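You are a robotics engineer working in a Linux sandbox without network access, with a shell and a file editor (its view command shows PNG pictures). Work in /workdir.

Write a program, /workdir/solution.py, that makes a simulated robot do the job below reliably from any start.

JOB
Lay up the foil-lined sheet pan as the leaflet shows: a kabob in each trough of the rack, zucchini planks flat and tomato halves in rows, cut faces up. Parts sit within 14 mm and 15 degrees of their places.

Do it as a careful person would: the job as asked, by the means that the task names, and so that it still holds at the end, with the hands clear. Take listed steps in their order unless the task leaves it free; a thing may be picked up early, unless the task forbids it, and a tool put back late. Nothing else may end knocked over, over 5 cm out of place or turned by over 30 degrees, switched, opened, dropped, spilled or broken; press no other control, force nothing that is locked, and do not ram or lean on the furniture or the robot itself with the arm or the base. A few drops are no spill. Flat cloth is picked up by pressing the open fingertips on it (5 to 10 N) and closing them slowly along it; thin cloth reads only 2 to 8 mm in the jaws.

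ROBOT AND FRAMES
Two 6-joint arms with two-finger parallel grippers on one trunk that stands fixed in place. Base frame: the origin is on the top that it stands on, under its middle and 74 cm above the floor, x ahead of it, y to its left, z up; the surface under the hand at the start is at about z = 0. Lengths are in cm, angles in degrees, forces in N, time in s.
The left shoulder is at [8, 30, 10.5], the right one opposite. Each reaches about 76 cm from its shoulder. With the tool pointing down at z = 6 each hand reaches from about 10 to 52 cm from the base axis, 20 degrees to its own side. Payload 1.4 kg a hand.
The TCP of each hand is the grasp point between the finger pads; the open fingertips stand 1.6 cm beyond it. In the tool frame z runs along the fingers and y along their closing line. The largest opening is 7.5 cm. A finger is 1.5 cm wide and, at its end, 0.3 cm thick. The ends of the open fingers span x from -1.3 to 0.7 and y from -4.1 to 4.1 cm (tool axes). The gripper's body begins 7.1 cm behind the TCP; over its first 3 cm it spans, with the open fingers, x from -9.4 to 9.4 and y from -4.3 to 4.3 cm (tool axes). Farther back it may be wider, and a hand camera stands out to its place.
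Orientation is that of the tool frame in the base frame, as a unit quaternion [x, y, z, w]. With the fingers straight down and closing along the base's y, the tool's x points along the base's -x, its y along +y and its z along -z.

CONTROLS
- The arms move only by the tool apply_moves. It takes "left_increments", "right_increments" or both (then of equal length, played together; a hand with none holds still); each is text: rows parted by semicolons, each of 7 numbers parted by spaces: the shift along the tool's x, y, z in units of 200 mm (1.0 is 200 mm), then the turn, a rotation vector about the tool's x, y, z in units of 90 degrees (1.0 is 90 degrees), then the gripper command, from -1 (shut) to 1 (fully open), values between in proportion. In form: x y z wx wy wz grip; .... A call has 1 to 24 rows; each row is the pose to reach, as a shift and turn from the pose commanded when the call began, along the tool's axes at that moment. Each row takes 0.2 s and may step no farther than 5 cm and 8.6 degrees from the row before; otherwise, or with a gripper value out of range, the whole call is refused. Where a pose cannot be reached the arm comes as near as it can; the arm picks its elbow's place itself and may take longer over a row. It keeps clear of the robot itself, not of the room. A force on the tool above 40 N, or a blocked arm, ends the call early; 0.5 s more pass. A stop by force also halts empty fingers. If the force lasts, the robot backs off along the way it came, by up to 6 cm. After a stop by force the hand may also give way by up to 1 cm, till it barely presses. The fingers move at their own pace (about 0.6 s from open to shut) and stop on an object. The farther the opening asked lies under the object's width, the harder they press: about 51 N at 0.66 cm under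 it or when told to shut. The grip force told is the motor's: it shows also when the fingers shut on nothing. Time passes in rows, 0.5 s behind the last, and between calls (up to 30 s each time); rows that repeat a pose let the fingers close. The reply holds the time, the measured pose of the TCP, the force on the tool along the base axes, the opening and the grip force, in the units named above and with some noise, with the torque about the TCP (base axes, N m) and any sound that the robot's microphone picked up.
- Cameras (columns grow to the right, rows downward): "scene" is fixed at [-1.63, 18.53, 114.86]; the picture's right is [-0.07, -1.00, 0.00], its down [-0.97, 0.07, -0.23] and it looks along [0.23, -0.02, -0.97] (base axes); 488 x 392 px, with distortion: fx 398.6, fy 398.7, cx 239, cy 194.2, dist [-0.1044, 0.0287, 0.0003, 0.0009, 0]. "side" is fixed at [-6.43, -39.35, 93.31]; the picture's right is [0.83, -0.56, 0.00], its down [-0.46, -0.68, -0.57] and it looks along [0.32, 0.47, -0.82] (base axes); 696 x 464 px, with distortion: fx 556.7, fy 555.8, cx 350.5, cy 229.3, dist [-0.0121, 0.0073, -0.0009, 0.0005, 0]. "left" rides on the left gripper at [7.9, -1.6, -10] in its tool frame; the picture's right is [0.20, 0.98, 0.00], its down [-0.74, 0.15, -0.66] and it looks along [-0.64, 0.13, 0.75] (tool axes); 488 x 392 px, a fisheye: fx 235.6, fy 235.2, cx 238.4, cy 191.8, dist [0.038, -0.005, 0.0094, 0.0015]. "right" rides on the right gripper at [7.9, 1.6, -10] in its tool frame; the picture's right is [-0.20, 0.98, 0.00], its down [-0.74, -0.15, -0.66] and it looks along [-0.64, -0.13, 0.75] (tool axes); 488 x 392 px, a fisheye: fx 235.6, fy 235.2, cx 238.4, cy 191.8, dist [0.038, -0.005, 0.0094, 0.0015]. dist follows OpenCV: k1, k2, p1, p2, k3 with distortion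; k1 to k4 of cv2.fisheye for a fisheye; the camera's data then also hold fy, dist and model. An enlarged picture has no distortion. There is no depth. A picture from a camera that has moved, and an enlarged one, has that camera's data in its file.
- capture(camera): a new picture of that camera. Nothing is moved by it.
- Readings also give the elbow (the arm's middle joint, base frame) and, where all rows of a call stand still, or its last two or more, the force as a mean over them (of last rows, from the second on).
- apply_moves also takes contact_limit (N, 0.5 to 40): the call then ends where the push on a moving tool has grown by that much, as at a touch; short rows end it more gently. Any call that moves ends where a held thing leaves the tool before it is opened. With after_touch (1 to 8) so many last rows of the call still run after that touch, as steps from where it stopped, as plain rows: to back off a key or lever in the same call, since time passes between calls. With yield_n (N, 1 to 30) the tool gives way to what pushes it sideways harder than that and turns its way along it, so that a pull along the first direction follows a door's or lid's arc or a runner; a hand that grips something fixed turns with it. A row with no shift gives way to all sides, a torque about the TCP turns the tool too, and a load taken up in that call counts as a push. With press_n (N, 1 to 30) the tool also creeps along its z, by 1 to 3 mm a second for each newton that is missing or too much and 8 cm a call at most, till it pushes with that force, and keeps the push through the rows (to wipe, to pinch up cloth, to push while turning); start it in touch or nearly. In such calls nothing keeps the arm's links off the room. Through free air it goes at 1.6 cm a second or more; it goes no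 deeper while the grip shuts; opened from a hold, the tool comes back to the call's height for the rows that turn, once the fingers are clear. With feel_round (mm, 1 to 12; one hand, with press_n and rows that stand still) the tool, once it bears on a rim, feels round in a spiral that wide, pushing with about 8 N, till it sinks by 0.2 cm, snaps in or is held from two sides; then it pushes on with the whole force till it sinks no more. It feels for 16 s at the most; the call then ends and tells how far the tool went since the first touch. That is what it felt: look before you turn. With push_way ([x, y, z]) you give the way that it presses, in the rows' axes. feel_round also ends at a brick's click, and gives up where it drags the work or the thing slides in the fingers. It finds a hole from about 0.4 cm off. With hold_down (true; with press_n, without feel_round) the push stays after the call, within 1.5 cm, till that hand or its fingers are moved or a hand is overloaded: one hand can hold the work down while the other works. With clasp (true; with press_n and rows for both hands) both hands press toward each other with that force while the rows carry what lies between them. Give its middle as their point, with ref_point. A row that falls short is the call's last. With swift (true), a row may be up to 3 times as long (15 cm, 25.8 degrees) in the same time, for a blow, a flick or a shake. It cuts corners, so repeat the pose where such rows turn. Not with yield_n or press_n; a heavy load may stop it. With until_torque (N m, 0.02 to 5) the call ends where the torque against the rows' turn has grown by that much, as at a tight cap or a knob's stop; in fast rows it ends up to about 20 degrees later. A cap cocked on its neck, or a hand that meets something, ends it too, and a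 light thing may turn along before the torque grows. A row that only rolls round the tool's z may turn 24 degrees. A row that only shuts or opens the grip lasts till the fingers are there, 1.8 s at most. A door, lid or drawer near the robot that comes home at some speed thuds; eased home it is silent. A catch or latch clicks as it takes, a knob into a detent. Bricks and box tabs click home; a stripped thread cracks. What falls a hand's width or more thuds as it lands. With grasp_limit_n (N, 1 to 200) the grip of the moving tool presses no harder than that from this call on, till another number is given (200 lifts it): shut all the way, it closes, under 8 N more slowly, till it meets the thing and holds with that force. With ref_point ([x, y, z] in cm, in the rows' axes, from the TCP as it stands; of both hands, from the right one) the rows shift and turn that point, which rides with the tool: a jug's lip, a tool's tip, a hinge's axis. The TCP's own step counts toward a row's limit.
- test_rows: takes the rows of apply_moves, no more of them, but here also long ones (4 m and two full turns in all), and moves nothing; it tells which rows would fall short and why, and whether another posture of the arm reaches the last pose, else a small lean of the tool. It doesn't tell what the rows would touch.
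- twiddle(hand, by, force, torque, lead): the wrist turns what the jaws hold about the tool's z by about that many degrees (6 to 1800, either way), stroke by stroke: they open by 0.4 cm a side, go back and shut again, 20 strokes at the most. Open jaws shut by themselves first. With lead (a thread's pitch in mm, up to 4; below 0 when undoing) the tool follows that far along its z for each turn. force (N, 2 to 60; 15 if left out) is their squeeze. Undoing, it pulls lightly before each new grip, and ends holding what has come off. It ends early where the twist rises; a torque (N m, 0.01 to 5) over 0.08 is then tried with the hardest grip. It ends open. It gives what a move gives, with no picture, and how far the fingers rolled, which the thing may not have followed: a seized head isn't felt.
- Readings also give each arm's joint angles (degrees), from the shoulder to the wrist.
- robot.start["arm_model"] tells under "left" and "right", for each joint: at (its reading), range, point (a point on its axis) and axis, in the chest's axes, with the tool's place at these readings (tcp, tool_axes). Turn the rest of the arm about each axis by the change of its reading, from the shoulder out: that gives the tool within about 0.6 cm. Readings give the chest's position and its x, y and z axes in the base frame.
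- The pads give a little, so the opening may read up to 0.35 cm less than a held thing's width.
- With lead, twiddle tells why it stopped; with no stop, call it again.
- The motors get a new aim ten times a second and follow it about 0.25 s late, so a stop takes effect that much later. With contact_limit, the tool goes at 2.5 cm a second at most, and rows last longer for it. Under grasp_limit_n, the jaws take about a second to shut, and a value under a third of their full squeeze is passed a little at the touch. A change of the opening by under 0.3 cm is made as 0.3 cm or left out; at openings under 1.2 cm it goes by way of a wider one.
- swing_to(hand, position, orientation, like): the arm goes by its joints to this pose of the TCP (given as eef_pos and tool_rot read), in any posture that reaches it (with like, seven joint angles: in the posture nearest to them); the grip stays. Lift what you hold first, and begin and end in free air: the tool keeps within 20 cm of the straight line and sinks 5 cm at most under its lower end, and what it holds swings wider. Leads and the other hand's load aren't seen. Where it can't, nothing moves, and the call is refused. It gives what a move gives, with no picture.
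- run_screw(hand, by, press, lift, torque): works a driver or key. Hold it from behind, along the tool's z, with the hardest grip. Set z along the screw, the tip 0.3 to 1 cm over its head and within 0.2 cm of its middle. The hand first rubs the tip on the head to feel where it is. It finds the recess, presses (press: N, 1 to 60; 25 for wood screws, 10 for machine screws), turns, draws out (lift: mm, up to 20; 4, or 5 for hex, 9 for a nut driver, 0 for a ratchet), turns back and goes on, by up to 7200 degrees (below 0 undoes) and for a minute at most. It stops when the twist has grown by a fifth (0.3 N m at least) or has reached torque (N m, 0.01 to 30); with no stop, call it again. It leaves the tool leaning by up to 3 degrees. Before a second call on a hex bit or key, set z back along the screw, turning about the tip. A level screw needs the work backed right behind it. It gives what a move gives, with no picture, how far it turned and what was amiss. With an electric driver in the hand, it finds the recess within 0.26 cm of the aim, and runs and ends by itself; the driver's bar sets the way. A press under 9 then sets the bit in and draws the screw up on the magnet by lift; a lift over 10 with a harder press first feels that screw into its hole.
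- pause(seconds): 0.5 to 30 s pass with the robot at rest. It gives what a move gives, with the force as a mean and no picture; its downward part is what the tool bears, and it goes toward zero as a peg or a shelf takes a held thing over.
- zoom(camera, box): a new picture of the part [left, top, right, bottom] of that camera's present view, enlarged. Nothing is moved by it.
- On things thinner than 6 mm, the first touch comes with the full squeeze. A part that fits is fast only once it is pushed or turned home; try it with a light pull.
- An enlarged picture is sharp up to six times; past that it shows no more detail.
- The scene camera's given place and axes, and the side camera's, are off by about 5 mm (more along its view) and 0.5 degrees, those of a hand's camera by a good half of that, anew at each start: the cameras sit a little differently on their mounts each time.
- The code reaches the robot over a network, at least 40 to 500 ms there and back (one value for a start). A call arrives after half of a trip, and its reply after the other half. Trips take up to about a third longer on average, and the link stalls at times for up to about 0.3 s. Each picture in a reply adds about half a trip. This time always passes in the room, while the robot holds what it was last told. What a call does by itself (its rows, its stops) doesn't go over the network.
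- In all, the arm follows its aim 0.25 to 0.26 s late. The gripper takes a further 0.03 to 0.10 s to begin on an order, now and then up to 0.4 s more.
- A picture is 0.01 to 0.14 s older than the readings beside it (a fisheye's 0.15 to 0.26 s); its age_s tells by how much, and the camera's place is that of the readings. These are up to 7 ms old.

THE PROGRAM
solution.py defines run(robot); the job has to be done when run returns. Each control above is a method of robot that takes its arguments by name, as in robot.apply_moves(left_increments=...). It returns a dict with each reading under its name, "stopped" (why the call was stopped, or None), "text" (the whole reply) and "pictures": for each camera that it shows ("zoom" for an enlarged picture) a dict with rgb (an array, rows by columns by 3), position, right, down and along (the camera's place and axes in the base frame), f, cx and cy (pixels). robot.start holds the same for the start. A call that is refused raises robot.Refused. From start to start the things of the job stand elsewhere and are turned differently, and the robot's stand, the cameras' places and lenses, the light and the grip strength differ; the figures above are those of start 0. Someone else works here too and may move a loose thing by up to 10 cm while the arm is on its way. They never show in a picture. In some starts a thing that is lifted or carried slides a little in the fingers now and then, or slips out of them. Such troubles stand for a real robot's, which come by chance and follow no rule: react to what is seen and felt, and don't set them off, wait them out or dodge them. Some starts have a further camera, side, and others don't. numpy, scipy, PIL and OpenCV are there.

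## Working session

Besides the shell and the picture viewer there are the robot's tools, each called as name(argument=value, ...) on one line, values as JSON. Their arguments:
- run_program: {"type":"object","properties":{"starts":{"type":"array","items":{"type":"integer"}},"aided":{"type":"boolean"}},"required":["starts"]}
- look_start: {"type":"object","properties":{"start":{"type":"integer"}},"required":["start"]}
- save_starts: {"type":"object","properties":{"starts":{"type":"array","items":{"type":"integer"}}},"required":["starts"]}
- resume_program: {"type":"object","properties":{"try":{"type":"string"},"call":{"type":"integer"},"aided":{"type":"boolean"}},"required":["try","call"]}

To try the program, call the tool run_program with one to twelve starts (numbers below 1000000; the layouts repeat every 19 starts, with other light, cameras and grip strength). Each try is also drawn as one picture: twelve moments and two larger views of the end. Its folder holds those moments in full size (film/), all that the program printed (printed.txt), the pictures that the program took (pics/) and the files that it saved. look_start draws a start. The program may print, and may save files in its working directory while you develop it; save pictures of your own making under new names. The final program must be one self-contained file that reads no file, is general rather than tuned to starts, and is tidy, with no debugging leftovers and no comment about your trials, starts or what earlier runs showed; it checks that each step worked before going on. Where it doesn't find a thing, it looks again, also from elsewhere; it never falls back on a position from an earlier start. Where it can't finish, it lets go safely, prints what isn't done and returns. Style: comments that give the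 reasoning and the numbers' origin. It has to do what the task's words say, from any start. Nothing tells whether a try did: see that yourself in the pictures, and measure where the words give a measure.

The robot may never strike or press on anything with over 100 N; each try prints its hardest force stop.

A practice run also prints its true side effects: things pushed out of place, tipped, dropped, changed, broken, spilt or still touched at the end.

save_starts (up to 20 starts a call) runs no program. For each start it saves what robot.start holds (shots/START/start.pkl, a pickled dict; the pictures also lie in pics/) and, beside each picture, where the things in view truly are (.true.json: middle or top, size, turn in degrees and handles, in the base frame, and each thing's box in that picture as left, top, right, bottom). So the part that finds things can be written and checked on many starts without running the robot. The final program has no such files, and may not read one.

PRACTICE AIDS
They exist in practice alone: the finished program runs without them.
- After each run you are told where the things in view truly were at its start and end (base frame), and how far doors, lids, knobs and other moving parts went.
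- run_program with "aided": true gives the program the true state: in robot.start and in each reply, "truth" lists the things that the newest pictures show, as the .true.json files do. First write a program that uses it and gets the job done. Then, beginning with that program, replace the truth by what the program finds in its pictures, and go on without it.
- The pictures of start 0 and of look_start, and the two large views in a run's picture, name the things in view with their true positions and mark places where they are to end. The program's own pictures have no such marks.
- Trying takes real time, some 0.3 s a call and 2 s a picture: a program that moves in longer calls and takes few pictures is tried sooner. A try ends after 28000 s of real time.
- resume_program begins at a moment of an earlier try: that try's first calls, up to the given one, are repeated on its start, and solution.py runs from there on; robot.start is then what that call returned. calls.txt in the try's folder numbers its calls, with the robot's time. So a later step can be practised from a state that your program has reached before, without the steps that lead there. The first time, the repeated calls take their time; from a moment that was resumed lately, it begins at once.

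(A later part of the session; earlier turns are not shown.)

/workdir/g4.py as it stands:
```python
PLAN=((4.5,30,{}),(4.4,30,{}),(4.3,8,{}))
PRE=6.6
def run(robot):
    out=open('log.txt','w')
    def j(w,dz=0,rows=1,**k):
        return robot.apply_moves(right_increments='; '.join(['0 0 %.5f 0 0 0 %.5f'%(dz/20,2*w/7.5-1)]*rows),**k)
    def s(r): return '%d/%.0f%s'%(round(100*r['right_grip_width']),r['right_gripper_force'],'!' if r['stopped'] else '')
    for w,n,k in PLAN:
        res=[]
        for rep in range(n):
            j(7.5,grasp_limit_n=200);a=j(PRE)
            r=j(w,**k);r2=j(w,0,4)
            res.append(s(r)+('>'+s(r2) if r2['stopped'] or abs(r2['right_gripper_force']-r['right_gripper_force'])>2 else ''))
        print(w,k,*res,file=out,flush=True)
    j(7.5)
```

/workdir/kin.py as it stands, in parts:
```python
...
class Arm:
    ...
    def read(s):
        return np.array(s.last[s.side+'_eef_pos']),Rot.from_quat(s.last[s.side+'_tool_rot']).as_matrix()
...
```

View /workdir/v/m.png

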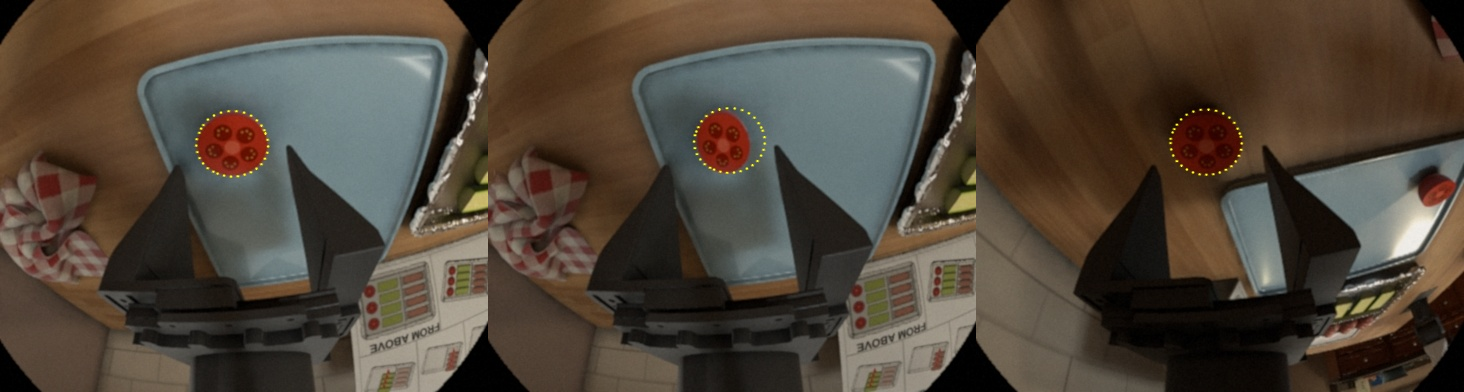

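```bash
cd /workdir && python3 - <<'E'
import pickle
T=pickle.load(open('runs/027_start2/truth.pkl','rb'))
for n in sorted(T):
    if 320<n<365:
        for t in T[n]:
            if 'tomato' in t['name'] and abs(t['centre'][0]-29)<2: print(n,t)
E
python3 - <<'E'
import cv2
a=cv2.imread('/workdir/runs/027_start2/pics/'+[f for f in __import__('os').listdir('/workdir/runs/027_start2/pics') if f.endswith('png')][0])
import glob
print(sorted(glob.glob('/workdir/runs/027_start2/pics/*right*.png'))[:40])
E
```

```text
321 {'name': 'tomato half', 'centre': [29.7, -27.9, 1.6], 'size': [4.8, 4.8, 2.3], 'yaw': -91.0, 'tilt': 0, 'foot_top_z': [0.4, 2.7]}
322 {'name': 'tomato half', 'centre': [29.7, -27.9, 1.6], 'size': [4.8, 4.8, 2.3], 'yaw': -91.0, 'tilt': 0, 'foot_top_z': [0.4, 2.7]}
323 {'name': 'tomato half', 'centre': [29.7, -27.9, 1.6], 'size': [4.8, 4.8, 2.3], 'yaw': -91.0, 'tilt': 0, 'foot_top_z': [0.4, 2.7]}
324 {'name': 'tomato half', 'centre': [29.7, -27.9, 1.6], 'size': [4.8, 4.8, 2.3], 'yaw': -91.0, 'tilt': 0, 'foot_top_z': [0.4, 2.7]}
325 {'name': 'tomato half', 'centre': [29.7, -27.9, 1.6], 'size': [4.8, 4.8, 2.3], 'yaw': -91.0, 'tilt': 0, 'foot_top_z': [0.4, 2.7]}
326 {'name': 'tomato half', 'centre': [29.7, -27.9, 1.6], 'size': [4.8, 4.8, 2.3], 'yaw': -91.0, 'tilt': 0, 'foot_top_z': [0.4, 2.7]}
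327 {'name': 'tomato half', 'centre': [29.7, -27.9, 1.6], 'size': [4.8, 4.8, 2.3], 'yaw': -91.0, 'tilt': 0, 'foot_top_z': [0.4, 2.7]}
328 {'name': 'tomato half', 'centre': [29.7, -27.9, 1.6], 'size': [4.8, 4.8, 2.3], 'yaw': -91.0, 'tilt': 0, 'foot_top_z': [0.4, 2.7]}
329 {'name': 'tomato half', 'centre': [29.7, -27.9, 1.6], 'size': [4.8, 4.8, 2.3], 'yaw': -91.0, 'tilt': 0, 'foot_top_z': [0.4, 2.7]}
330 {'name': 'tomato half', 'centre': [29.7, -27.9, 1.6], 'size': [4.8, 4.8, 2.3], 'yaw': -91.0, 'tilt': 0, 'foot_top_z': [0.4, 2.7]}
331 {'name': 'tomato half', 'centre': [29.7, -27.9, 1.6], 'size': [4.8, 4.8, 2.3], 'yaw': -91.0, 'tilt': 0, 'foot_top_z': [0.4, 2.7]}
332 {'name': 'tomato half', 'centre': [29.7, -27.9, 1.6], 'size': [4.8, 4.8, 2.3], 'yaw': -91.0, 'tilt': 0, 'foot_top_z': [0.4, 2.7]}
333 {'name': 'tomato half', 'centre': [29.7, -27.9, 1.6], 'size': [4.8, 4.8, 2.3], 'yaw': -91.0, 'tilt': 0, 'foot_top_z': [0.4, 2.7]}
334 {'name': 'tomato half', 'centre': [29.7, -27.9, 1.6], 'size': [4.8, 4.8, 2.3], 'yaw': -91.0, 'tilt': 0, 'foot_top_z': [0.4, 2.7]}
335 {'name': 'tomato half', 'centre': [29.7, -27.9, 1.6], 'size': [4.8, 4.8, 2.3], 'yaw': -91.0, 'tilt': 0, 'foot_top_z': [0.4, 2.7]}
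336 {'name': 'tomato half', 'centre': [29.7, -28.0, 1.6], 'size': [4.8, 4.8, 2.3], 'yaw': -91.0, 'tilt': 0, 'foot_top_z': [0.4, 2.7]}
337 {'name': 'tomato half', 'centre': [29.7, -28.0, 1.5], 'size': [4.8, 4.8, 2.3], 'yaw': -91.0, 'tilt': 1, 'foot_top_z': [0.4, 2.7]}
338 {'name': 'tomato half', 'centre': [29.7, -28.0, 1.6], 'size': [4.8, 4.8, 2.3], 'yaw': -91.0, 'tilt': 1, 'foot_top_z': [0.4, 2.7]}
339 {'name': 'tomato half', 'centre': [29.7, -28.0, 1.6], 'size': [4.8, 4.8, 2.3], 'yaw': -91.0, 'tilt': 1, 'foot_top_z': [0.4, 2.7]}
340 {'name': 'tomato half', 'centre': [29.7, -28.0, 1.6], 'size': [4.8, 4.8, 2.3], 'yaw': -91.0, 'tilt': 1, 'foot_top_z': [0.4, 2.7]}
341 {'name': 'tomato half', 'centre': [29.7, -28.0, 1.6], 'size': [4.8, 4.8, 2.3], 'yaw': -91.0, 'tilt': 1, 'foot_top_z': [0.4, 2.7]}
342 {'name': 'tomato half', 'centre': [29.7, -28.0, 1.6], 'size': [4.8, 4.8, 2.3], 'yaw': -91.0, 'tilt': 1, 'foot_top_z': [0.4, 2.7]}
343 {'name': 'tomato half', 'centre': [29.7, -28.0, 1.5], 'size': [4.8, 4.8, 2.3], 'yaw': -91.0, 'tilt': 1, 'foot_top_z': [0.3, 2.8]}
344 {'name': 'tomato half', 'centre': [29.7, -28.0, 1.5], 'size': [4.8, 4.8, 2.3], 'yaw': -91.0, 'tilt': 1, 'foot_top_z': [0.3, 2.7]}
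345 {'name': 'tomato half', 'centre': [29.7, -28.0, 1.5], 'size': [4.8, 4.8, 2.3], 'yaw': -91.0, 'tilt': 1, 'foot_top_z': [0.3, 2.7]}
346 {'name': 'tomato half', 'centre': [29.7, -28.0, 1.5], 'size': [4.8, 4.8, 2.3], 'yaw': -91.0, 'tilt': 1, 'foot_top_z': [0.3, 2.7]}
347 {'name': 'tomato half', 'centre': [29.7, -28.0, 1.5], 'size': [4.8, 4.8, 2.3], 'yaw': -91.0, 'tilt': 1, 'foot_top_z': [0.3, 2.7]}
348 {'name': 'tomato half', 'centre': [29.7, -28.0, 1.5], 'size': [4.8, 4.8, 2.3], 'yaw': -91.0, 'tilt': 1, 'foot_top_z': [0.3, 2.7]}
349 {'name': 'tomato half', 'centre': [29.7, -28.0, 1.5], 'size': [4.8, 4.8, 2.3], 'yaw': -91.0, 'tilt': 1, 'foot_top_z': [0.3, 2.7]}
350 {'name': 'tomato half', 'centre': [29.7, -28.0, 1.5], 'size': [4.8, 4.8, 2.3], 'yaw': -91.0, 'tilt': 1, 'foot_top_z': [0.3, 2.7]}
351 {'name': 'tomato half', 'centre': [29.7, -28.0, 1.5], 'size': [4.8, 4.8, 2.3], 'yaw': -91.0, 'tilt': 1, 'foot_top_z': [0.3, 2.7]}
352 {'name': 'tomato half', 'centre': [29.7, -28.0, 1.5], 'size': [4.8, 4.8, 2.3], 'yaw': -91.0, 'tilt': 1, 'foot_top_z': [0.3, 2.7]}
353 {'name': 'tomato half', 'centre': [29.7, -28.0, 1.5], 'size': [4.8, 4.8, 2.3], 'yaw': -91.0, 'tilt': 1, 'foot_top_z': [0.3, 2.7]}
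354 {'name': 'tomato half', 'centre': [29.7, -28.0, 1.5], 'size': [4.8, 4.8, 2.3], 'yaw': -91.0, 'tilt': 1, 'foot_top_z': [0.3, 2.7]}
355 {'name': 'tomato half', 'centre': [29.7, -28.0, 1.5], 'size': [4.8, 4.8, 2.3], 'yaw': -91.0, 'tilt': 1, 'foot_top_z': [0.3, 2.7]}
356 {'name': 'tomato half', 'centre': [29.7, -28.0, 1.5], 'size': [4.8, 4.8, 2.3], 'yaw': -91.0, 'tilt': 1, 'foot_top_z': [0.3, 2.7]}
357 {'name': 'tomato half', 'centre': [29.7, -28.0, 1.5], 'size': [4.8, 4.8, 2.3], 'yaw': -91.0, 'tilt': 1, 'foot_top_z': [0.3, 2.7]}
358 {'name': 'tomato half', 'centre': [29.7, -28.0, 1.5], 'size': [4.8, 4.8, 2.3], 'yaw': -91.0, 'tilt': 1, 'foot_top_z': [0.3, 2.7]}
359 {'name': 'tomato half', 'centre': [29.7, -28.0, 1.5], 'size': [4.8, 4.8, 2.3], 'yaw': -91.0, 'tilt': 1, 'foot_top_z': [0.3, 2.7]}
360 {'name': 'tomato half', 'centre': [29.7, -28.0, 1.5], 'size': [4.8, 4.8, 2.3], 'yaw': -91.0, 'tilt': 1, 'foot_top_z': [0.3, 2.7]}
361 {'name': 'tomato half', 'centre': [29.7, -28.0, 1.5], 'size': [4.8, 4.8, 2.3], 'yaw': -91.0, 'tilt': 1, 'foot_top_z': [0.3, 2.7]}
362 {'name': 'tomato half', 'centre': [29.7, -28.0, 1.5], 'size': [4.8, 4.8, 2.3], 'yaw': -91.0, 'tilt': 1, 'foot_top_z': [0.3, 2.7]}
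363 {'name': 'tomato half', 'centre': [29.7, -28.0, 1.5], 'size': [4.8, 4.8, 2.3], 'yaw': -91.0, 'tilt': 1, 'foot_top_z': [0.3, 2.7]}
364 {'name': 'tomato half', 'centre': [29.7, -28.0, 1.5], 'size': [4.8, 4.8, 2.3], 'yaw': -91.0, 'tilt': 1, 'foot_top_z': [0.3, 2.7]}
['/workdir/runs/027_start2/pics/000_right.png', '/workdir/runs/027_start2/pics/032_right.png', '/workdir/runs/027_start2/pics/035_right.png', '/workdir/runs/027_start2/pics/037_right.png', '/workdir/runs/027_start2/pics/040_right.png', '/workdir/runs/027_start2/pics/1001_right.png', '/workdir/runs/027_start2/pics/1019_right.png', '/workdir/runs/027_start2/pics/1037_right.png', '/workdir/runs/027_start2/pics/1055_right.png', '/workdir/runs/027_start2/pics/1074_right.png', '/workdir/runs/027_start2/pics/1094_right.png', '/workdir/runs/027_start2/pics/1113_right.png', '/workdir/runs/027_start2/pics/1131_right.png', '/workdir/runs/027_start2/pics/1148_right.png', '/workdir/runs/027_start2/pics/1167_right.png', '/workdir/runs/027_start2/pics/1185_right.png', '/workdir/runs/027_start2/pics/1204_right.png', '/workdir/runs/027_start2/pics/1224_right.png', '/workdir/runs/027_start2/pics/1242_right.png', '/workdir/runs/027_start2/pics/1259_right.png', '/workdir/runs/027_start2/pics/1277_right.png', '/workdir/runs/027_start2/pics/1296_right.png', '/workdir/runs/027_start2/pics/1315_right.png', '/workdir/runs/027_start2/pics/1334_right.png', '/workdir/runs/027_start2/pics/239_right.png', '/workdir/runs/027_start2/pics/250_right.png', '/workdir/runs/027_start2/pics/252_right.png', '/workdir/runs/027_start2/pics/276_right.png', '/workdir/runs/027_start2/pics/285_right.png', '/workdir/runs/027_start2/pics/287_right.png', '/workdir/runs/027_start2/pics/343_right.png', '/workdir/runs/027_start2/pics/352_right.png', '/workdir/runs/027_start2/pics/355_right.png',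 '/workdir/runs/027_start2/pics/375_right.png', '/workdir/runs/027_start2/pics/409_right.png', '/workdir/runs/027_start2/pics/426_right.png', '/workdir/runs/027_start2/pics/445_right.png', '/workdir/runs/027_start2/pics/465_right.png', '/workdir/runs/027_start2/pics/475_right.png', '/workdir/runs/027_start2/pics/479_right.png']
```

```bash
cd /workdir && cat g3.py | head -40; cat g2.py | head -40; grep -h "shut" runs/027_start{0,3,5}/log.txt | awk '{printf "%s/%s ",$4,$5} END{print ""}'
```

```text
def run(robot):
    out=open('log.txt','w')
    def j(w,dz=0,rows=1,**k):
        return robot.apply_moves(right_increments='; '.join(['0 0 %.5f 0 0 0 %.5f'%(dz/20,2*w/7.5-1)]*rows),**k)
    def s(r): return '%.2f/%.1f%s'%(r['right_grip_width'],r['right_gripper_force'],'!' if r['stopped'] else '')
    for w,n in ((4.6,8),(4.5,20),(4.4,12),(4.3,6)):
        res=[]
        for rep in range(n):
            j(7.5);a=j(6.6)
            r=j(w)
            res.append('%s>%s>%s'%(s(r),s(j(w,0,6)),s(robot.pause(seconds=1))))
        print(w,*res,file=out,flush=True)
    j(7.5)
def run(robot):
    out=open('log.txt','w')
    def j(w,dz=0,**k):
        return robot.apply_moves(right_increments='0 0 %.5f 0 0 0 %.5f'%(dz/20,2*w/7.5-1),**k)
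    def s(r): return '%.2f/%.1f%s'%(r['right_grip_width'],r['right_gripper_force'],'!' if r['stopped'] else '')
    for name,w,dz,k in (('shift',3.5,.03,{}),('shift2',3.5,.12,{}),('3.4',3.4,0,{}),('lim12',3.5,0,{'grasp_limit_n':12}),('lim6',3.5,0,{'grasp_limit_n':6}),('lim30',3.4,0,{'grasp_limit_n':30})):
        res=[]
        for rep in range(7):
            j(7.5);a=j(5.7,-dz)
            r=j(w,dz,**k)
            res.append('%.2f>%s>%s t%.1f'%(a['right_grip_width'],s(r),s(robot.pause(seconds=.5)),r['time_s']-a['time_s']))
        print(name,*res,file=out,flush=True)
3.35/30.1 3.0/4.9 3.0/5.8 3.0/6.9 3.05/8.2 3.59/4.8 3.59/5.4 3.59/4.5 3.54/5.9 4.48/3.2 4.48/3.6 4.43/5.9 3.34/26.1 3.0/4.1 3.04/7.1 3.0/6.1 3.0/5.7 3.57/4.8 3.57/5.1 3.57/5.4 3.57/5.0 4.33/8.4 4.41/6.0 4.48/3.7 3.36/31.0 3.0/7.1 3.05/8.9 3.0/6.0 3.05/8.1 3.6/4.9 3.6/5.3 3.6/4.4 2.98/0.0 2.98/0.1 2.59/0.1 3.53/7.0 4.42/5.1 3.02/3.7 3.0/6.1 3.07/4.1 3.0/7.1 3.0/5.8 3.07/3.6 3.36/26.0 3.31/31.2 3.34/30.8 3.34/31.2 3.0/5.2 3.0/5.8 3.0/5.6 3.0/5.5 4.49/3.4 3.07/3.3 3.02/8.0 3.07/4.5 3.0/6.2 3.36/26.4 3.0/6.0 3.0/5.2 3.0/5.3 3.0/5.9 3.55/6.6 3.62/3.3 3.53/8.7 3.53/8.2 4.42/5.5 4.42/5.4 4.54/1.9 
```

```bash
cd /workdir && python3 - <<'E'
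s=open('g4.py').read().split('\n',1)[1]
open('solution.py','w').write("L={'grasp_limit_n':2}\nPLAN=((4.55,20,L),(4.5,30,L),(4.45,30,L),(4.4,30,L),(4.3,20,L),(4.2,20,L))\n"+s)
E
```

```text
(no output)
```

resume_program(try="027_start2", call=335)

```text
start 2: the program ran to its end; ended at 1622 s after 601 calls; force stops 0; side effects: pan tomato broken; picture: runs/028_start2/film.png
truly, at the start (base frame, cm): foil-lined sheet pan middle [35.3, 8.7, 1.2], turned -6.0 degrees; kabob rack middle [24.4, 39.6, 1.8], turned -22.0 degrees; shaped beef kabob middle [40.6, 59.0, 1.5], turned 118.0 degrees; zucchini plank middle [19.4, -15.9, 0.9], turned 38.0 degrees; shaped beef kabob middle [68.8, 40.6, 1.5], turned -89.0 degrees; zucchini plank middle [31.5, -14.0, 1.3], turned 2.0 degrees; shaped beef kabob middle [47.3, 42.7, 1.9], turned 124.0 degrees; zucchini plank middle [41.7, -17.7, 1.3], turned -89.0 degrees; shaped beef kabob middle [60.0, 34.3, 1.5], turned -22.0 degrees; zucchini plank middle [48.3, -17.0, 1.3], turned -96.0 degrees; tomato half middle [29.7, -27.9, 1.6], turned -91.0 degrees; tomato half middle [66.3, -26.8, 1.2], turned -56.0 degrees; tomato half middle [51.9, -39.1, 1.2], turned -70.0 degrees; vegetable platter middle [38.3, -21.9, 0.6], turned -91.0 degrees; meat platter middle [39.4, 39.5, 0.6], turned -90.0 degrees; checked tea towel middle [35.6, -54.0, 1.8], its own corners [[32.6, -46.0, 0.1], [26.8, -51.8, 1.8], [42.5, -64.5, 0.1], [49.5, -49.7, 0.1]], 33% lying open
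truly, at the end (base frame, cm): foil-lined sheet pan middle [35.3, 8.7, 1.2], turned -6.0 degrees; kabob rack middle [36.1, 17.2, 1.7], turned 84.0 degrees; shaped beef kabob middle [38.4, 16.8, 2.9], turned 84.0 degrees; zucchini plank middle [32.5, 5.2, 1.3], turned -95.0 degrees; shaped beef kabob middle [29.0, 17.8, 2.9], turned 84.0 degrees; zucchini plank middle [27.6, 5.8, 1.3], turned 85.0 degrees; shaped beef kabob middle [43.3, 16.4, 2.8], turned 84.0 degrees; zucchini plank middle [42.6, 4.1, 1.3], turned -95.0 degrees; shaped beef kabob middle [33.7, 17.7, 2.8], turned -96.0 degrees; zucchini plank middle [37.8, 4.7, 1.3], turned -95.0 degrees; tomato half middle [29.7, -27.9, 1.6], turned -91.0 degrees; tomato half middle [66.3, -26.8, 1.2], turned -56.0 degrees; tomato half middle [51.9, -39.1, 1.2], turned -70.0 degrees; vegetable platter middle [38.3, -21.9, 0.6], turned -91.0 degrees; checked tea towel middle [35.6, -54.0, 1.8], its own corners [[32.6, -46.0, 0.1], [26.8, -51.8, 1.8], [42.5, -64.5, 0.1], [49.5, -49.7, 0.1]], 33% lying open
```

```bash
cd /workdir && cat runs/028_start2/log.txt
```

```text
4.55 {'grasp_limit_n': 2} 449/9>452/0! 449/0 441/0 441/0 441/0 449/0 441/0 441/0 441/0 441/0 441/0 452/0 449/0 441/0 441/0 441/0 441/0 441/0 441/0 441/0
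4.5 {'grasp_limit_n': 2} 441/0 441/0 441/0 441/0 441/0 441/0 441/0 441/0 449/0 449/0 452/0 441/0 449/0 449/0 449/0 441/0 441/0 441/0 441/0 441/0 449/0 449/0 441/0 441/0 449/0 441/0 441/0 441/0 441/0 441/0
4.45 {'grasp_limit_n': 2} 441/0 441/0 441/0 449/0 441/0 449/0 441/0 441/0 449/0 441/0 441/0 441/0 441/0 452/0 441/0 449/0 441/0 441/0 441/0 441/0 449/0 441/0 441/0 449/0 441/0 441/0 441/0 441/0 441/0 441/0
4.4 {'grasp_limit_n': 2} 441/0 449/0 449/0 449/0 441/0 441/0 449/0 437/0 437/0 437/0 437/0 437/0 449/0 449/0 421/1 441/0 441/0 441/0 421/1 441/0 441/0 441/0 441/0 421/0 441/0 441/0 441/0 441/0 441/0 441/0
4.3 {'grasp_limit_n': 2} 413/2 413/1 421/0 413/1 421/0 421/1 413/1 413/2 413/2 413/3 421/0 413/2 413/1 413/2 421/1 413/2 421/1 421/0 413/1 413/2
4.2 {'grasp_limit_n': 2} 421/1 421/1 413/1 413/2 413/1 421/0 413/2 413/1 413/2 421/1>421/0! 413/1 413/2 413/2 413/2 413/2 413/2 421/1>421/1! 413/2 413/1 413/1
```

```bash
cd /workdir && cat > g5.py <<'E'
def run(robot):
    out=open('log.txt','w')
    def j(w,rows=1,**k):
        return robot.apply_moves(right_increments='; '.join(['0 0 0 0 0 0 %.5f'%(2*w/7.5-1)]*rows),**k)
    def s(r): return '%d/%.1f%s'%(round(100*r['right_grip_width']),r['right_gripper_force'],'!' if r['stopped'] else '')
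    dent=0
    for pre,w,n in PLAN:
        res=[]
        for rep in range(n):
            j(7.5,grasp_limit_n=200);a=j(pre-dent)
            r=j(w-dent);r1=robot.pause(seconds=.6);r2=j(w-dent,4)
            t=s(r)
            for q,p in ((r1,r),(r2,r1)):
                t+='>'+s(q) if q['stopped'] or abs(q['right_gripper_force']-p['right_gripper_force'])>1 or abs(q['right_grip_width']-p['right_grip_width'])>.03 else '>'
            res.append(t.rstrip('>'))
            if r2['right_gripper_force']<.6 and w<4.58:
                dent+=.47;res.append('DENT')
                if dent>1: break
        print(pre,w,*res,file=out,flush=True)
        if dent>1: break
    j(7.5)
E
(echo "PLAN=((6.6,4.55,16),(6.6,4.5,16),(5.3,4.55,12),(5.3,4.5,12),(6.6,4.45,12),(6.6,4.4,12),(6.6,4.35,8),(6.6,4.3,8))"; cat g5.py) > solution.py
```

```text
(no output)
```

resume_program(try="027_start2", call=335)

```text
start 2: the program ran to its end; ended at 1280 s after 441 calls; force stops 0; side effects: pan tomato broken; picture: runs/029_start2/film.png
truly, at the start (base frame, cm): foil-lined sheet pan middle [35.3, 8.7, 1.2], turned -6.0 degrees; kabob rack middle [24.4, 39.6, 1.8], turned -22.0 degrees; shaped beef kabob middle [40.6, 59.0, 1.5], turned 118.0 degrees; zucchini plank middle [19.4, -15.9, 0.9], turned 38.0 degrees; shaped beef kabob middle [68.8, 40.6, 1.5], turned -89.0 degrees; zucchini plank middle [31.5, -14.0, 1.3], turned 2.0 degrees; shaped beef kabob middle [47.3, 42.7, 1.9], turned 124.0 degrees; zucchini plank middle [41.7, -17.7, 1.3], turned -89.0 degrees; shaped beef kabob middle [60.0, 34.3, 1.5], turned -22.0 degrees; zucchini plank middle [48.3, -17.0, 1.3], turned -96.0 degrees; tomato half middle [29.7, -27.9, 1.6], turned -91.0 degrees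; tomato half middle [66.3, -26.8, 1.2], turned -56.0 degrees; tomato half middle [51.9, -39.1, 1.2], turned -70.0 degrees; vegetable platter middle [38.3, -21.9, 0.6], turned -91.0 degrees; meat platter middle [39.4, 39.5, 0.6], turned -90.0 degrees; checked tea towel middle [35.6, -54.0, 1.8], its own corners [[32.6, -46.0, 0.1], [26.8, -51.8, 1.8], [42.5, -64.5, 0.1], [49.5, -49.7, 0.1]], 33% lying open
truly, at the end (base frame, cm): foil-lined sheet pan middle [35.3, 8.7, 1.2], turned -6.0 degrees; kabob rack middle [36.1, 17.2, 1.7], turned 84.0 degrees; shaped beef kabob middle [38.4, 16.8, 2.9], turned 84.0 degrees; zucchini plank middle [32.5, 5.2, 1.3], turned -95.0 degrees; shaped beef kabob middle [29.0, 17.8, 2.9], turned 84.0 degrees; zucchini plank middle [27.6, 5.8, 1.3], turned 85.0 degrees; shaped beef kabob middle [43.3, 16.4, 2.8], turned 84.0 degrees; zucchini plank middle [42.6, 4.1, 1.3], turned -95.0 degrees; shaped beef kabob middle [33.7, 17.7, 2.8], turned -96.0 degrees; zucchini plank middle [37.8, 4.7, 1.3], turned -95.0 degrees; tomato half middle [29.6, -27.5, 1.6], turned -91.0 degrees; tomato half middle [66.3, -26.8, 1.2], turned -56.0 degrees; tomato half middle [51.9, -39.1, 1.2], turned -70.0 degrees; vegetable platter middle [38.3, -21.9, 0.6], turned -91.0 degrees; checked tea towel middle [35.6, -54.0, 1.8], its own corners [[32.6, -46.0, 0.1], [26.8, -51.8, 1.8], [42.5, -64.5, 0.1], [49.5, -49.7, 0.1]], 33% lying open
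```

```bash
cd /workdir && cat runs/029_start2/log.txt
```

```text
6.6 4.55 437/7.3! 445/5.3! 449/4.6! 449/4.1! 449/4.0! 449/3.8! 449/4.0! 449/4.2! 445/4.3!>449/4.6 452/0.3! DENT 398/5.2! 410/1.9 398/5.4! 410/2.1 398/4.8! 410/1.9
6.6 4.5 406/2.5 386/8.5! 394/5.5! 406/3.2 394/4.1! 394/5.3! 406/2.8 394/5.1! 406/2.9 394/5.4! 406/2.0 394/4.8! 406/3.0 394/4.8! 406/2.3 394/5.5!
5.3 4.55 398/5.0! 410/2.1 398/4.6 410/1.7 394/4.8>398/4.5 410/1.7! 394/5.0! 398/4.5! 410/1.2 398/4.5 410/2.0! 394/4.8!
5.3 4.5 394/5.2! 406/2.6 394/5.6! 406/2.9 394/5.8! 406/3.0 394/4.6! 406/2.5 394/5.3! 406/2.4 394/4.9! 406/2.4
6.6 4.45 402/3.4 382/9.6! 382/9.3! 382/9.5! 382/9.2! 382/9.6! 382/9.1! 382/9.2! 382/9.3! 382/9.5! 382/9.4! 382/9.8!
6.6 4.4 398/3.9 394/5.0! 398/4.1 394/4.7! 398/3.7 394/4.4 382/10.6! 398/4.7>398/3.4 394/5.4! 398/4.7 394/5.2 382/10.4!
6.6 4.35 378/40.0>394/0.0>394/0.1! DENT 347/3.7 343/3.8 339/5.6! 339/5.7! 347/3.9 343/4.3 343/0.0! DENT
```

```bash
cd /workdir && cat > g6.py <<'E'
def run(robot):
    out=open('log.txt','w')
    def j(w,rows=1,**k):
        return robot.apply_moves(right_increments='; '.join(['0 0 0 0 0 0 %.5f'%(2*w/7.5-1)]*rows),**k)
    def s(r): return '%d'%round(100*r['right_grip_width'])+('/%.0f'%r['right_gripper_force'] if r['right_gripper_force']>.7 else '')+('!' if r['stopped'] else '')
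    for seq,n,k in PLAN:
        res=[]
        for rep in range(n):
            j(7.5,grasp_limit_n=200);a=j(6.6);t=[]
            for w in seq:
                r=j(w,**k);q=robot.pause(seconds=.5)
                t.append(s(r)+('>'+s(q) if abs(q['right_gripper_force']-r['right_gripper_force'])>1 or abs(q['right_grip_width']-r['right_grip_width'])>.03 else ''))
            r=j(w,4)
            res.append(','.join(t)+('>>'+s(r) if r['stopped'] or abs(q['right_gripper_force']-r['right_gripper_force'])>1 or abs(q['right_grip_width']-r['right_grip_width'])>.03 else ''))
        print(seq,k,*res,file=out,flush=True)
    j(7.5)
E
(echo "L={'grasp_limit_n':2};PLAN=(((5.2,4.88,4.56),20,{}),((5.2,4.88,4.56),20,L),((5.1,4.85,4.6),12,{}),((5.3,4.93,4.56),12,{}))"; cat g6.py) > solution.py
```

```text
(no output)
```

resume_program(try="027_start2", call=335)

```text
start 2: the program ran to its end; ended at 1450 s after 577 calls; force stops 0; side effects: pan tomato broken; picture: runs/030_start2/film.png
truly, at the start (base frame, cm): foil-lined sheet pan middle [35.3, 8.7, 1.2], turned -6.0 degrees; kabob rack middle [24.4, 39.6, 1.8], turned -22.0 degrees; shaped beef kabob middle [40.6, 59.0, 1.5], turned 118.0 degrees; zucchini plank middle [19.4, -15.9, 0.9], turned 38.0 degrees; shaped beef kabob middle [68.8, 40.6, 1.5], turned -89.0 degrees; zucchini plank middle [31.5, -14.0, 1.3], turned 2.0 degrees; shaped beef kabob middle [47.3, 42.7, 1.9], turned 124.0 degrees; zucchini plank middle [41.7, -17.7, 1.3], turned -89.0 degrees; shaped beef kabob middle [60.0, 34.3, 1.5], turned -22.0 degrees; zucchini plank middle [48.3, -17.0, 1.3], turned -96.0 degrees; tomato half middle [29.7, -27.9, 1.6], turned -91.0 degrees; tomato half middle [66.3, -26.8, 1.2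], turned -56.0 degrees; tomato half middle [51.9, -39.1, 1.2], turned -70.0 degrees; vegetable platter middle [38.3, -21.9, 0.6], turned -91.0 degrees; meat platter middle [39.4, 39.5, 0.6], turned -90.0 degrees; checked tea towel middle [35.6, -54.0, 1.8], its own corners [[32.6, -46.0, 0.1], [26.8, -51.8, 1.8], [42.5, -64.5, 0.1], [49.5, -49.7, 0.1]], 33% lying open
truly, at the end (base frame, cm): foil-lined sheet pan middle [35.3, 8.7, 1.2], turned -6.0 degrees; kabob rack middle [36.1, 17.2, 1.7], turned 84.0 degrees; shaped beef kabob middle [38.4, 16.8, 2.9], turned 84.0 degrees; zucchini plank middle [32.5, 5.2, 1.3], turned -95.0 degrees; shaped beef kabob middle [29.0, 17.8, 2.9], turned 84.0 degrees; zucchini plank middle [27.6, 5.8, 1.3], turned 85.0 degrees; shaped beef kabob middle [43.3, 16.4, 2.8], turned 84.0 degrees; zucchini plank middle [42.6, 4.1, 1.3], turned -95.0 degrees; shaped beef kabob middle [33.7, 17.7, 2.8], turned -96.0 degrees; zucchini plank middle [37.8, 4.7, 1.3], turned -95.0 degrees; tomato half middle [29.7, -28.0, 1.6], turned -91.0 degrees; tomato half middle [66.3, -26.8, 1.2], turned -56.0 degrees; tomato half middle [51.9, -39.1, 1.2], turned -70.0 degrees; vegetable platter middle [38.3, -21.9, 0.6], turned -91.0 degrees; checked tea towel middle [35.6, -54.0, 1.8], its own corners [[32.6, -46.0, 0.1], [26.8, -51.8, 1.8], [42.5, -64.5, 0.1], [49.5, -49.7, 0.1]], 33% lying open
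```

```bash
cd /workdir && cat runs/030_start2/log.txt
```

```text
(5.2, 4.88, 4.56) {} 519,488,460/2>452>>452! 519,491,460 519,491,460 519,491,460 519,491,460 519,491,460 519,491,460 519,491,460 519,491,460 519,491,460 519,491,460 519,491,460 519,491,460 519,491,460 519,491,460 519,491,460 519,491,460 519,491,460 519,491,460 519,491,460
(5.2, 4.88, 4.56) {'grasp_limit_n': 2} 499>511,491,449 499,472,460 511,480,441 499,472,433>460 511,472>468,437>>464 526,488,445 526,495,456 507,495,437 526,488,449 526,468>499,437 526,468>491,456 526,488,449 526,468>499,460 507,480,437 526,488,449 507,468,441 499,468,456 526,488,449 526,488,449 526,488,449
(5.1, 4.85, 4.6) {} 507,480,449 507,480,449 507,480,449 507,480,449 507,480,449 507,480,449 507,480,449 507,480,449 507,480,449 507,480,449 507,480,449 507,480,449
(5.3, 4.93, 4.56) {} 526,488,456 526,488,456 526,488,456 526,488,456 526,488,456 526,488,456 526,488,456 526,488,456 526,488,456 526,488,456 526,488,456 526,488,456
```

```bash
cd /workdir && cat > g7.py <<'E'
def run(robot):
    out=open('log.txt','w')
    def j(w,rows=1,**k):
        return robot.apply_moves(right_increments='; '.join(['0 0 0 0 0 0 %.5f'%(2*w/7.5-1)]*rows),**k)
    def s(r): return '%d'%round(100*r['right_grip_width'])+('/%.0f'%r['right_gripper_force'] if r['right_gripper_force']>.7 else '')+('!' if r['stopped'] else '')
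    def differ(a,b): return b['stopped'] or abs(a['right_gripper_force']-b['right_gripper_force'])>1.2 or abs(a['right_grip_width']-b['right_grip_width'])>.045
    dent=0
    for seq,n,k in PLAN:
        res=[]
        for rep in range(n):
            a=j(7.5,grasp_limit_n=200);t=[]
            for w in seq:
                b=a;a=j(w-dent,**(k if w==seq[-1] else {}));t.append(s(a))
            t=','.join(t)+'(%.1f)'%(a['time_s']-b['time_s'])
            for i in range(4):
                b=a;a=robot.pause(seconds=.5) if i!=2 else j(w-dent,4)
                if differ(b,a): t+='>%d:'%i+s(a)
            res.append(t)
            if a['right_gripper_force']<.6 and a['right_grip_width']<4.58-dent:
                dent+=.47;res.append('DENT')
                if dent>1: break
        print(seq,k,*res,file=out,flush=True)
        if dent>1: break
    j(7.5)
E
(echo "L={'grasp_limit_n':2};PLAN=(((5.1,4.79,4.58),20,{}),((5.05,4.74,4.53),14,{}),((5.1,4.79,4.58),14,L))"; cat g7.py) > solution.py
```

```text
(no output)
```

resume_program(try="027_start2", call=335)

```text
start 2: the program ran to its end; ended at 1169 s after 369 calls; force stops 0; side effects: pan tomato broken; picture: runs/031_start2/film.png
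truly, at the start (base frame, cm): foil-lined sheet pan middle [35.3, 8.7, 1.2], turned -6.0 degrees; kabob rack middle [24.4, 39.6, 1.8], turned -22.0 degrees; shaped beef kabob middle [40.6, 59.0, 1.5], turned 118.0 degrees; zucchini plank middle [19.4, -15.9, 0.9], turned 38.0 degrees; shaped beef kabob middle [68.8, 40.6, 1.5], turned -89.0 degrees; zucchini plank middle [31.5, -14.0, 1.3], turned 2.0 degrees; shaped beef kabob middle [47.3, 42.7, 1.9], turned 124.0 degrees; zucchini plank middle [41.7, -17.7, 1.3], turned -89.0 degrees; shaped beef kabob middle [60.0, 34.3, 1.5], turned -22.0 degrees; zucchini plank middle [48.3, -17.0, 1.3], turned -96.0 degrees; tomato half middle [29.7, -27.9, 1.6], turned -91.0 degrees; tomato half middle [66.3, -26.8, 1.2], turned -56.0 degrees; tomato half middle [51.9, -39.1, 1.2], turned -70.0 degrees; vegetable platter middle [38.3, -21.9, 0.6], turned -91.0 degrees; meat platter middle [39.4, 39.5, 0.6], turned -90.0 degrees; checked tea towel middle [35.6, -54.0, 1.8], its own corners [[32.6, -46.0, 0.1], [26.8, -51.8, 1.8], [42.5, -64.5, 0.1], [49.5, -49.7, 0.1]], 33% lying open
truly, at the end (base frame, cm): foil-lined sheet pan middle [35.3, 8.7, 1.2], turned -6.0 degrees; kabob rack middle [36.1, 17.2, 1.7], turned 84.0 degrees; shaped beef kabob middle [38.4, 16.8, 2.9], turned 84.0 degrees; zucchini plank middle [32.5, 5.2, 1.3], turned -95.0 degrees; shaped beef kabob middle [29.0, 17.8, 2.9], turned 84.0 degrees; zucchini plank middle [27.6, 5.8, 1.3], turned 85.0 degrees; shaped beef kabob middle [43.3, 16.4, 2.8], turned 84.0 degrees; zucchini plank middle [42.6, 4.1, 1.3], turned -95.0 degrees; shaped beef kabob middle [33.7, 17.7, 2.8], turned -96.0 degrees; zucchini plank middle [37.8, 4.7, 1.3], turned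 -95.0 degrees; tomato half middle [29.7, -27.9, 1.6], turned -90.0 degrees; tomato half middle [66.3, -26.8, 1.2], turned -56.0 degrees; tomato half middle [51.9, -39.1, 1.2], turned -70.0 degrees; vegetable platter middle [38.3, -21.9, 0.6], turned -91.0 degrees; checked tea towel middle [35.6, -54.0, 1.8], its own corners [[32.6, -46.0, 0.1], [26.8, -51.8, 1.8], [42.5, -64.5, 0.1], [49.5, -49.7, 0.1]], 33% lying open
```

```bash
cd /workdir && cat runs/031_start2/log.txt
```

```text
(5.1, 4.79, 4.58) {} 507,480,452/3!(1.1) 511,480,456/2!(1.3) 507,476,452/3(1.3) 511,480,456/3(1.1) 507,476,441/6(1.2) 511,480,456/3(1.5) 507,476,452/3(1.2) 511,480,456/3(1.6) 507,476,452/3(1.2) 511,480,456/3(1.6) 507,476,452/4(1.2) 511,480,456/3(1.6) 507,476,452/4(1.2) 511,480,456/3(1.6) 507,476,452/4(1.2)>1:452/4 511,480,456/3(1.1) 507,476,452/4(1.2)>0:452/3 511,480,456/4(1.6) 507,476,452/4(1.3) 511,480,456/3!(1.1)
(5.05, 4.74, 4.53) {} 507,476,452/4!(1.3) 499,472,441/7(1.2) 511,480,456/4(1.0) 499,472/1,449/4!(1.1) 511,472/1,449/4(1.2) 511,472,449/4!(1.2) 511,472,449/5(1.2) 511,472/1,449/4(1.2) 511,456/3,441/5!(1.1) 499,472/1,441/8(1.3) 511,480,456/3!(1.2) 499,472,437/8(1.4) 507,480,452/3!(1.3) 499,472/1,449/3(1.0)
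(5.1, 4.79, 4.58) {'grasp_limit_n': 2} 511,480,460/2(1.8) 511,480,449/4(1.1) 507,480,534!(1.5)>0:441/6 511,480,449/4(1.6) 507,480/1,441/6(1.5) 511,480,464(1.6) 511,480,449(1.6) DENT 460,433/1,410(1.8) DENT 417,386,359/5(1.2) 417,390,359/4(1.8) 417,390,371/1!(1.6) 417,386,359(1.1) DENT
```

```bash
cd /workdir && cat > g8.py <<'E'
import random,collections
def run(robot):
    out=open('log.txt','w');random.seed(1)
    def j(w,rows=1,dy=0,**k):
        return robot.apply_moves(right_increments='; '.join(['0 %.5f 0 0 0 0 %.5f'%(dy/20,2*w/7.5-1)]*rows),**k)
    def W(r): return r['right_grip_width']
    def F(r): return r['right_gripper_force']
    def s(r): return '%d'%round(100*W(r))+('/%.0f'%F(r) if F(r)>.7 else '')+('!' if r['stopped'] else '')
    def differ(a,b): return b['stopped'] or abs(F(a)-F(b))>1.5 or abs(W(a)-W(b))>.045
    dent=0;y=0;res=[];j(6.6,grasp_limit_n=200)
    for rep in range(N):
        j(7.5);y2=random.uniform(-.2,.2);j(6.6,dy=y2-y);y=y2
        t=[]
        for w in (5.1,4.78):
            a=j(w-dent);t.append(s(a))
        for i in range(2):
            if F(a)>2: break
            w=W(a)+dent-.21;a=j(w-dent);t.append(s(a))
        t=','.join(t)
        for i in range(3):
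            b=a;a=robot.pause(seconds=1) if i!=1 else j(w-dent,4)
            if differ(b,a): t+='>%d:'%i+s(a)
        res.append(t)
        if (F(a)<.6 and W(a)<4.6-dent) or W(a)<4.25-dent:
            dent+=.47;res.append('DENT%d'%rep)
            if dent>1: break
    print(collections.Counter(res).most_common(),file=out);print(*res,file=out)
    j(7.5)
E
(echo "N=130"; cat g8.py) > solution.py
```

```text
(no output)
```

resume_program(try="027_start2", call=335)

```text
start 2: the program ran to its end; ended at 2264 s after 1081 calls; force stops 0; side effects: none; picture: runs/032_start2/film.png
truly, at the start (base frame, cm): foil-lined sheet pan middle [35.3, 8.7, 1.2], turned -6.0 degrees; kabob rack middle [24.4, 39.6, 1.8], turned -22.0 degrees; shaped beef kabob middle [40.6, 59.0, 1.5], turned 118.0 degrees; zucchini plank middle [19.4, -15.9, 0.9], turned 38.0 degrees; shaped beef kabob middle [68.8, 40.6, 1.5], turned -89.0 degrees; zucchini plank middle [31.5, -14.0, 1.3], turned 2.0 degrees; shaped beef kabob middle [47.3, 42.7, 1.9], turned 124.0 degrees; zucchini plank middle [41.7, -17.7, 1.3], turned -89.0 degrees; shaped beef kabob middle [60.0, 34.3, 1.5], turned -22.0 degrees; zucchini plank middle [48.3, -17.0, 1.3], turned -96.0 degrees; tomato half middle [29.7, -27.9, 1.6], turned -91.0 degrees; tomato half middle [66.3, -26.8, 1.2], turned -56.0 degrees; tomato half middle [51.9, -39.1, 1.2], turned -70.0 degrees; vegetable platter middle [38.3, -21.9, 0.6], turned -91.0 degrees; meat platter middle [39.4, 39.5, 0.6], turned -90.0 degrees; checked tea towel middle [35.6, -54.0, 1.8], its own corners [[32.6, -46.0, 0.1], [26.8, -51.8, 1.8], [42.5, -64.5, 0.1], [49.5, -49.7, 0.1]], 33% lying open
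truly, at the end (base frame, cm): foil-lined sheet pan middle [35.3, 8.7, 1.2], turned -6.0 degrees; kabob rack middle [36.1, 17.2, 1.7], turned 84.0 degrees; shaped beef kabob middle [38.4, 16.8, 2.9], turned 84.0 degrees; zucchini plank middle [32.5, 5.2, 1.3], turned -95.0 degrees; shaped beef kabob middle [29.0, 17.8, 2.9], turned 84.0 degrees; zucchini plank middle [27.6, 5.8, 1.3], turned 85.0 degrees; shaped beef kabob middle [43.3, 16.4, 2.8], turned 84.0 degrees; zucchini plank middle [42.6, 4.1, 1.3], turned -95.0 degrees; shaped beef kabob middle [33.7, 17.7, 2.8], turned -96.0 degrees; zucchini plank middle [37.8, 4.7, 1.3], turned -95.0 degrees; tomato half middle [29.6, -27.7, 1.6], turned -100.0 degrees; tomato half middle [66.3, -26.8, 1.2], turned -56.0 degrees; tomato half middle [51.9, -39.1, 1.2], turned -70.0 degrees; vegetable platter middle [38.3, -21.9, 0.6], turned -91.0 degrees; checked tea towel middle [35.6, -54.0, 1.8], its own corners [[32.6, -46.0, 0.1], [26.8, -51.8, 1.8], [42.5, -64.5, 0.1], [49.5, -49.7, 0.1]], 33% lying open
```

```bash
cd /workdir && tail -1 runs/032_start2/log.txt
```

```text
507,480,452/3! 511,480,456/2 507,476,452/3! 511,480,456/3 507,476,452/3! 511,480,456/3 507,476,452/3! 511,480,456/3 507,476,452/3! 511,480,456/3 507,476/1,452/4! 511,480,456/2 507,476,452/4! 511,480,456/3 503,476,452/3! 511,480,456/3 503,476,452/4 511,480,456/3 503,476,452/4 511,480,456/2 511,480,456/3 511,480,456/3 503,476,452/3 511,480,452/2,437/6 507,476,452/3 511,480,452/2 511,480,452/2,437/6 507,476,452/2 511,480,452/2 511,480,452/3 511,480,452/2,437/6 507,476,452/2 511,480,452/2,437/7 507,476,452/2 511,480,452/2 511,480,452/2,437/6 507,476,452/3 511,480,452/3 511,480,452/2 511,480,452/2 511,480,452/2 511,480,452/2,437/7 507,476,452/3 511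,480,452/2,437/6 507,476,452/2,437/7 507,476,452/3 511,480,452/2,437/7 507,480,452/2 511,480,452/2,437/7 507,476,452/2,437/7 507,476,452/3 511,480,452/2 511,480,452/2,437/6 507,480,452/2,437/7 507,476,452/3 511,480,452/2 511,480,452/2,437/7 507,476,452/2 511,480,452/2 511,480,452/3 511,480,452/2 511,480,452/3 511,480,452/2,437/7 507,476,452/2 511,480,452/2,437/6 507,476,452/3 511,480,452/2,437/6 507,476,452/2 511,480,452/2,437/6 507,476,452/2 511,480,452/2,437/6 507,476,452/2 511,480,452/2 511,480,452/2 511,480,452/2,437/6 507,476,452/2,437/6 503,476,452/3 511,480,452/2,437/6 507,476,452/2 511,480,452/2 511,480,452/2,437/6 507,476,452/2 511,480,452/2,437/6 507,476,452/3 511,480,452/2 511,480,452/2 511,480,452/2 511,480,452/2 511,480,452/2,437/7 507,480,452/2,437/7 507,476,452/3 511,480,452/2 511,480,456/2 511,480,456/3 511,480,452/2 511,480,452/2,437/7 507,480,452/3 511,480,452/2 511,480,456/2 511,480,452/2 511,480,452/2 511,480,452/2,437/7 507,476,452/2,437/7 507,476,452/3 511,480,452/2 511,480,452/2 511,480,452/2,437/7 507,476,452/3 511,480,452/3 511,480,452/2 511,480,456/2,437/6 507,476,452/3 511,480,452/2,437/6 507,476,452/2 511,480,452/2 511,480,452/2 511,480,456/2 511,480,452/2,437/7 507,476,452/2,437/7 507,476,452/2 511,480,452/2,437/7 507,476,452/2 511,480,452/2,437/6 507,476,452/2 511,480,452/2,437/7 507,476,452/2 511,480,452/2,437/7 507,476,452/2 511,480,452/2,437/6 507,476,452/2
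```

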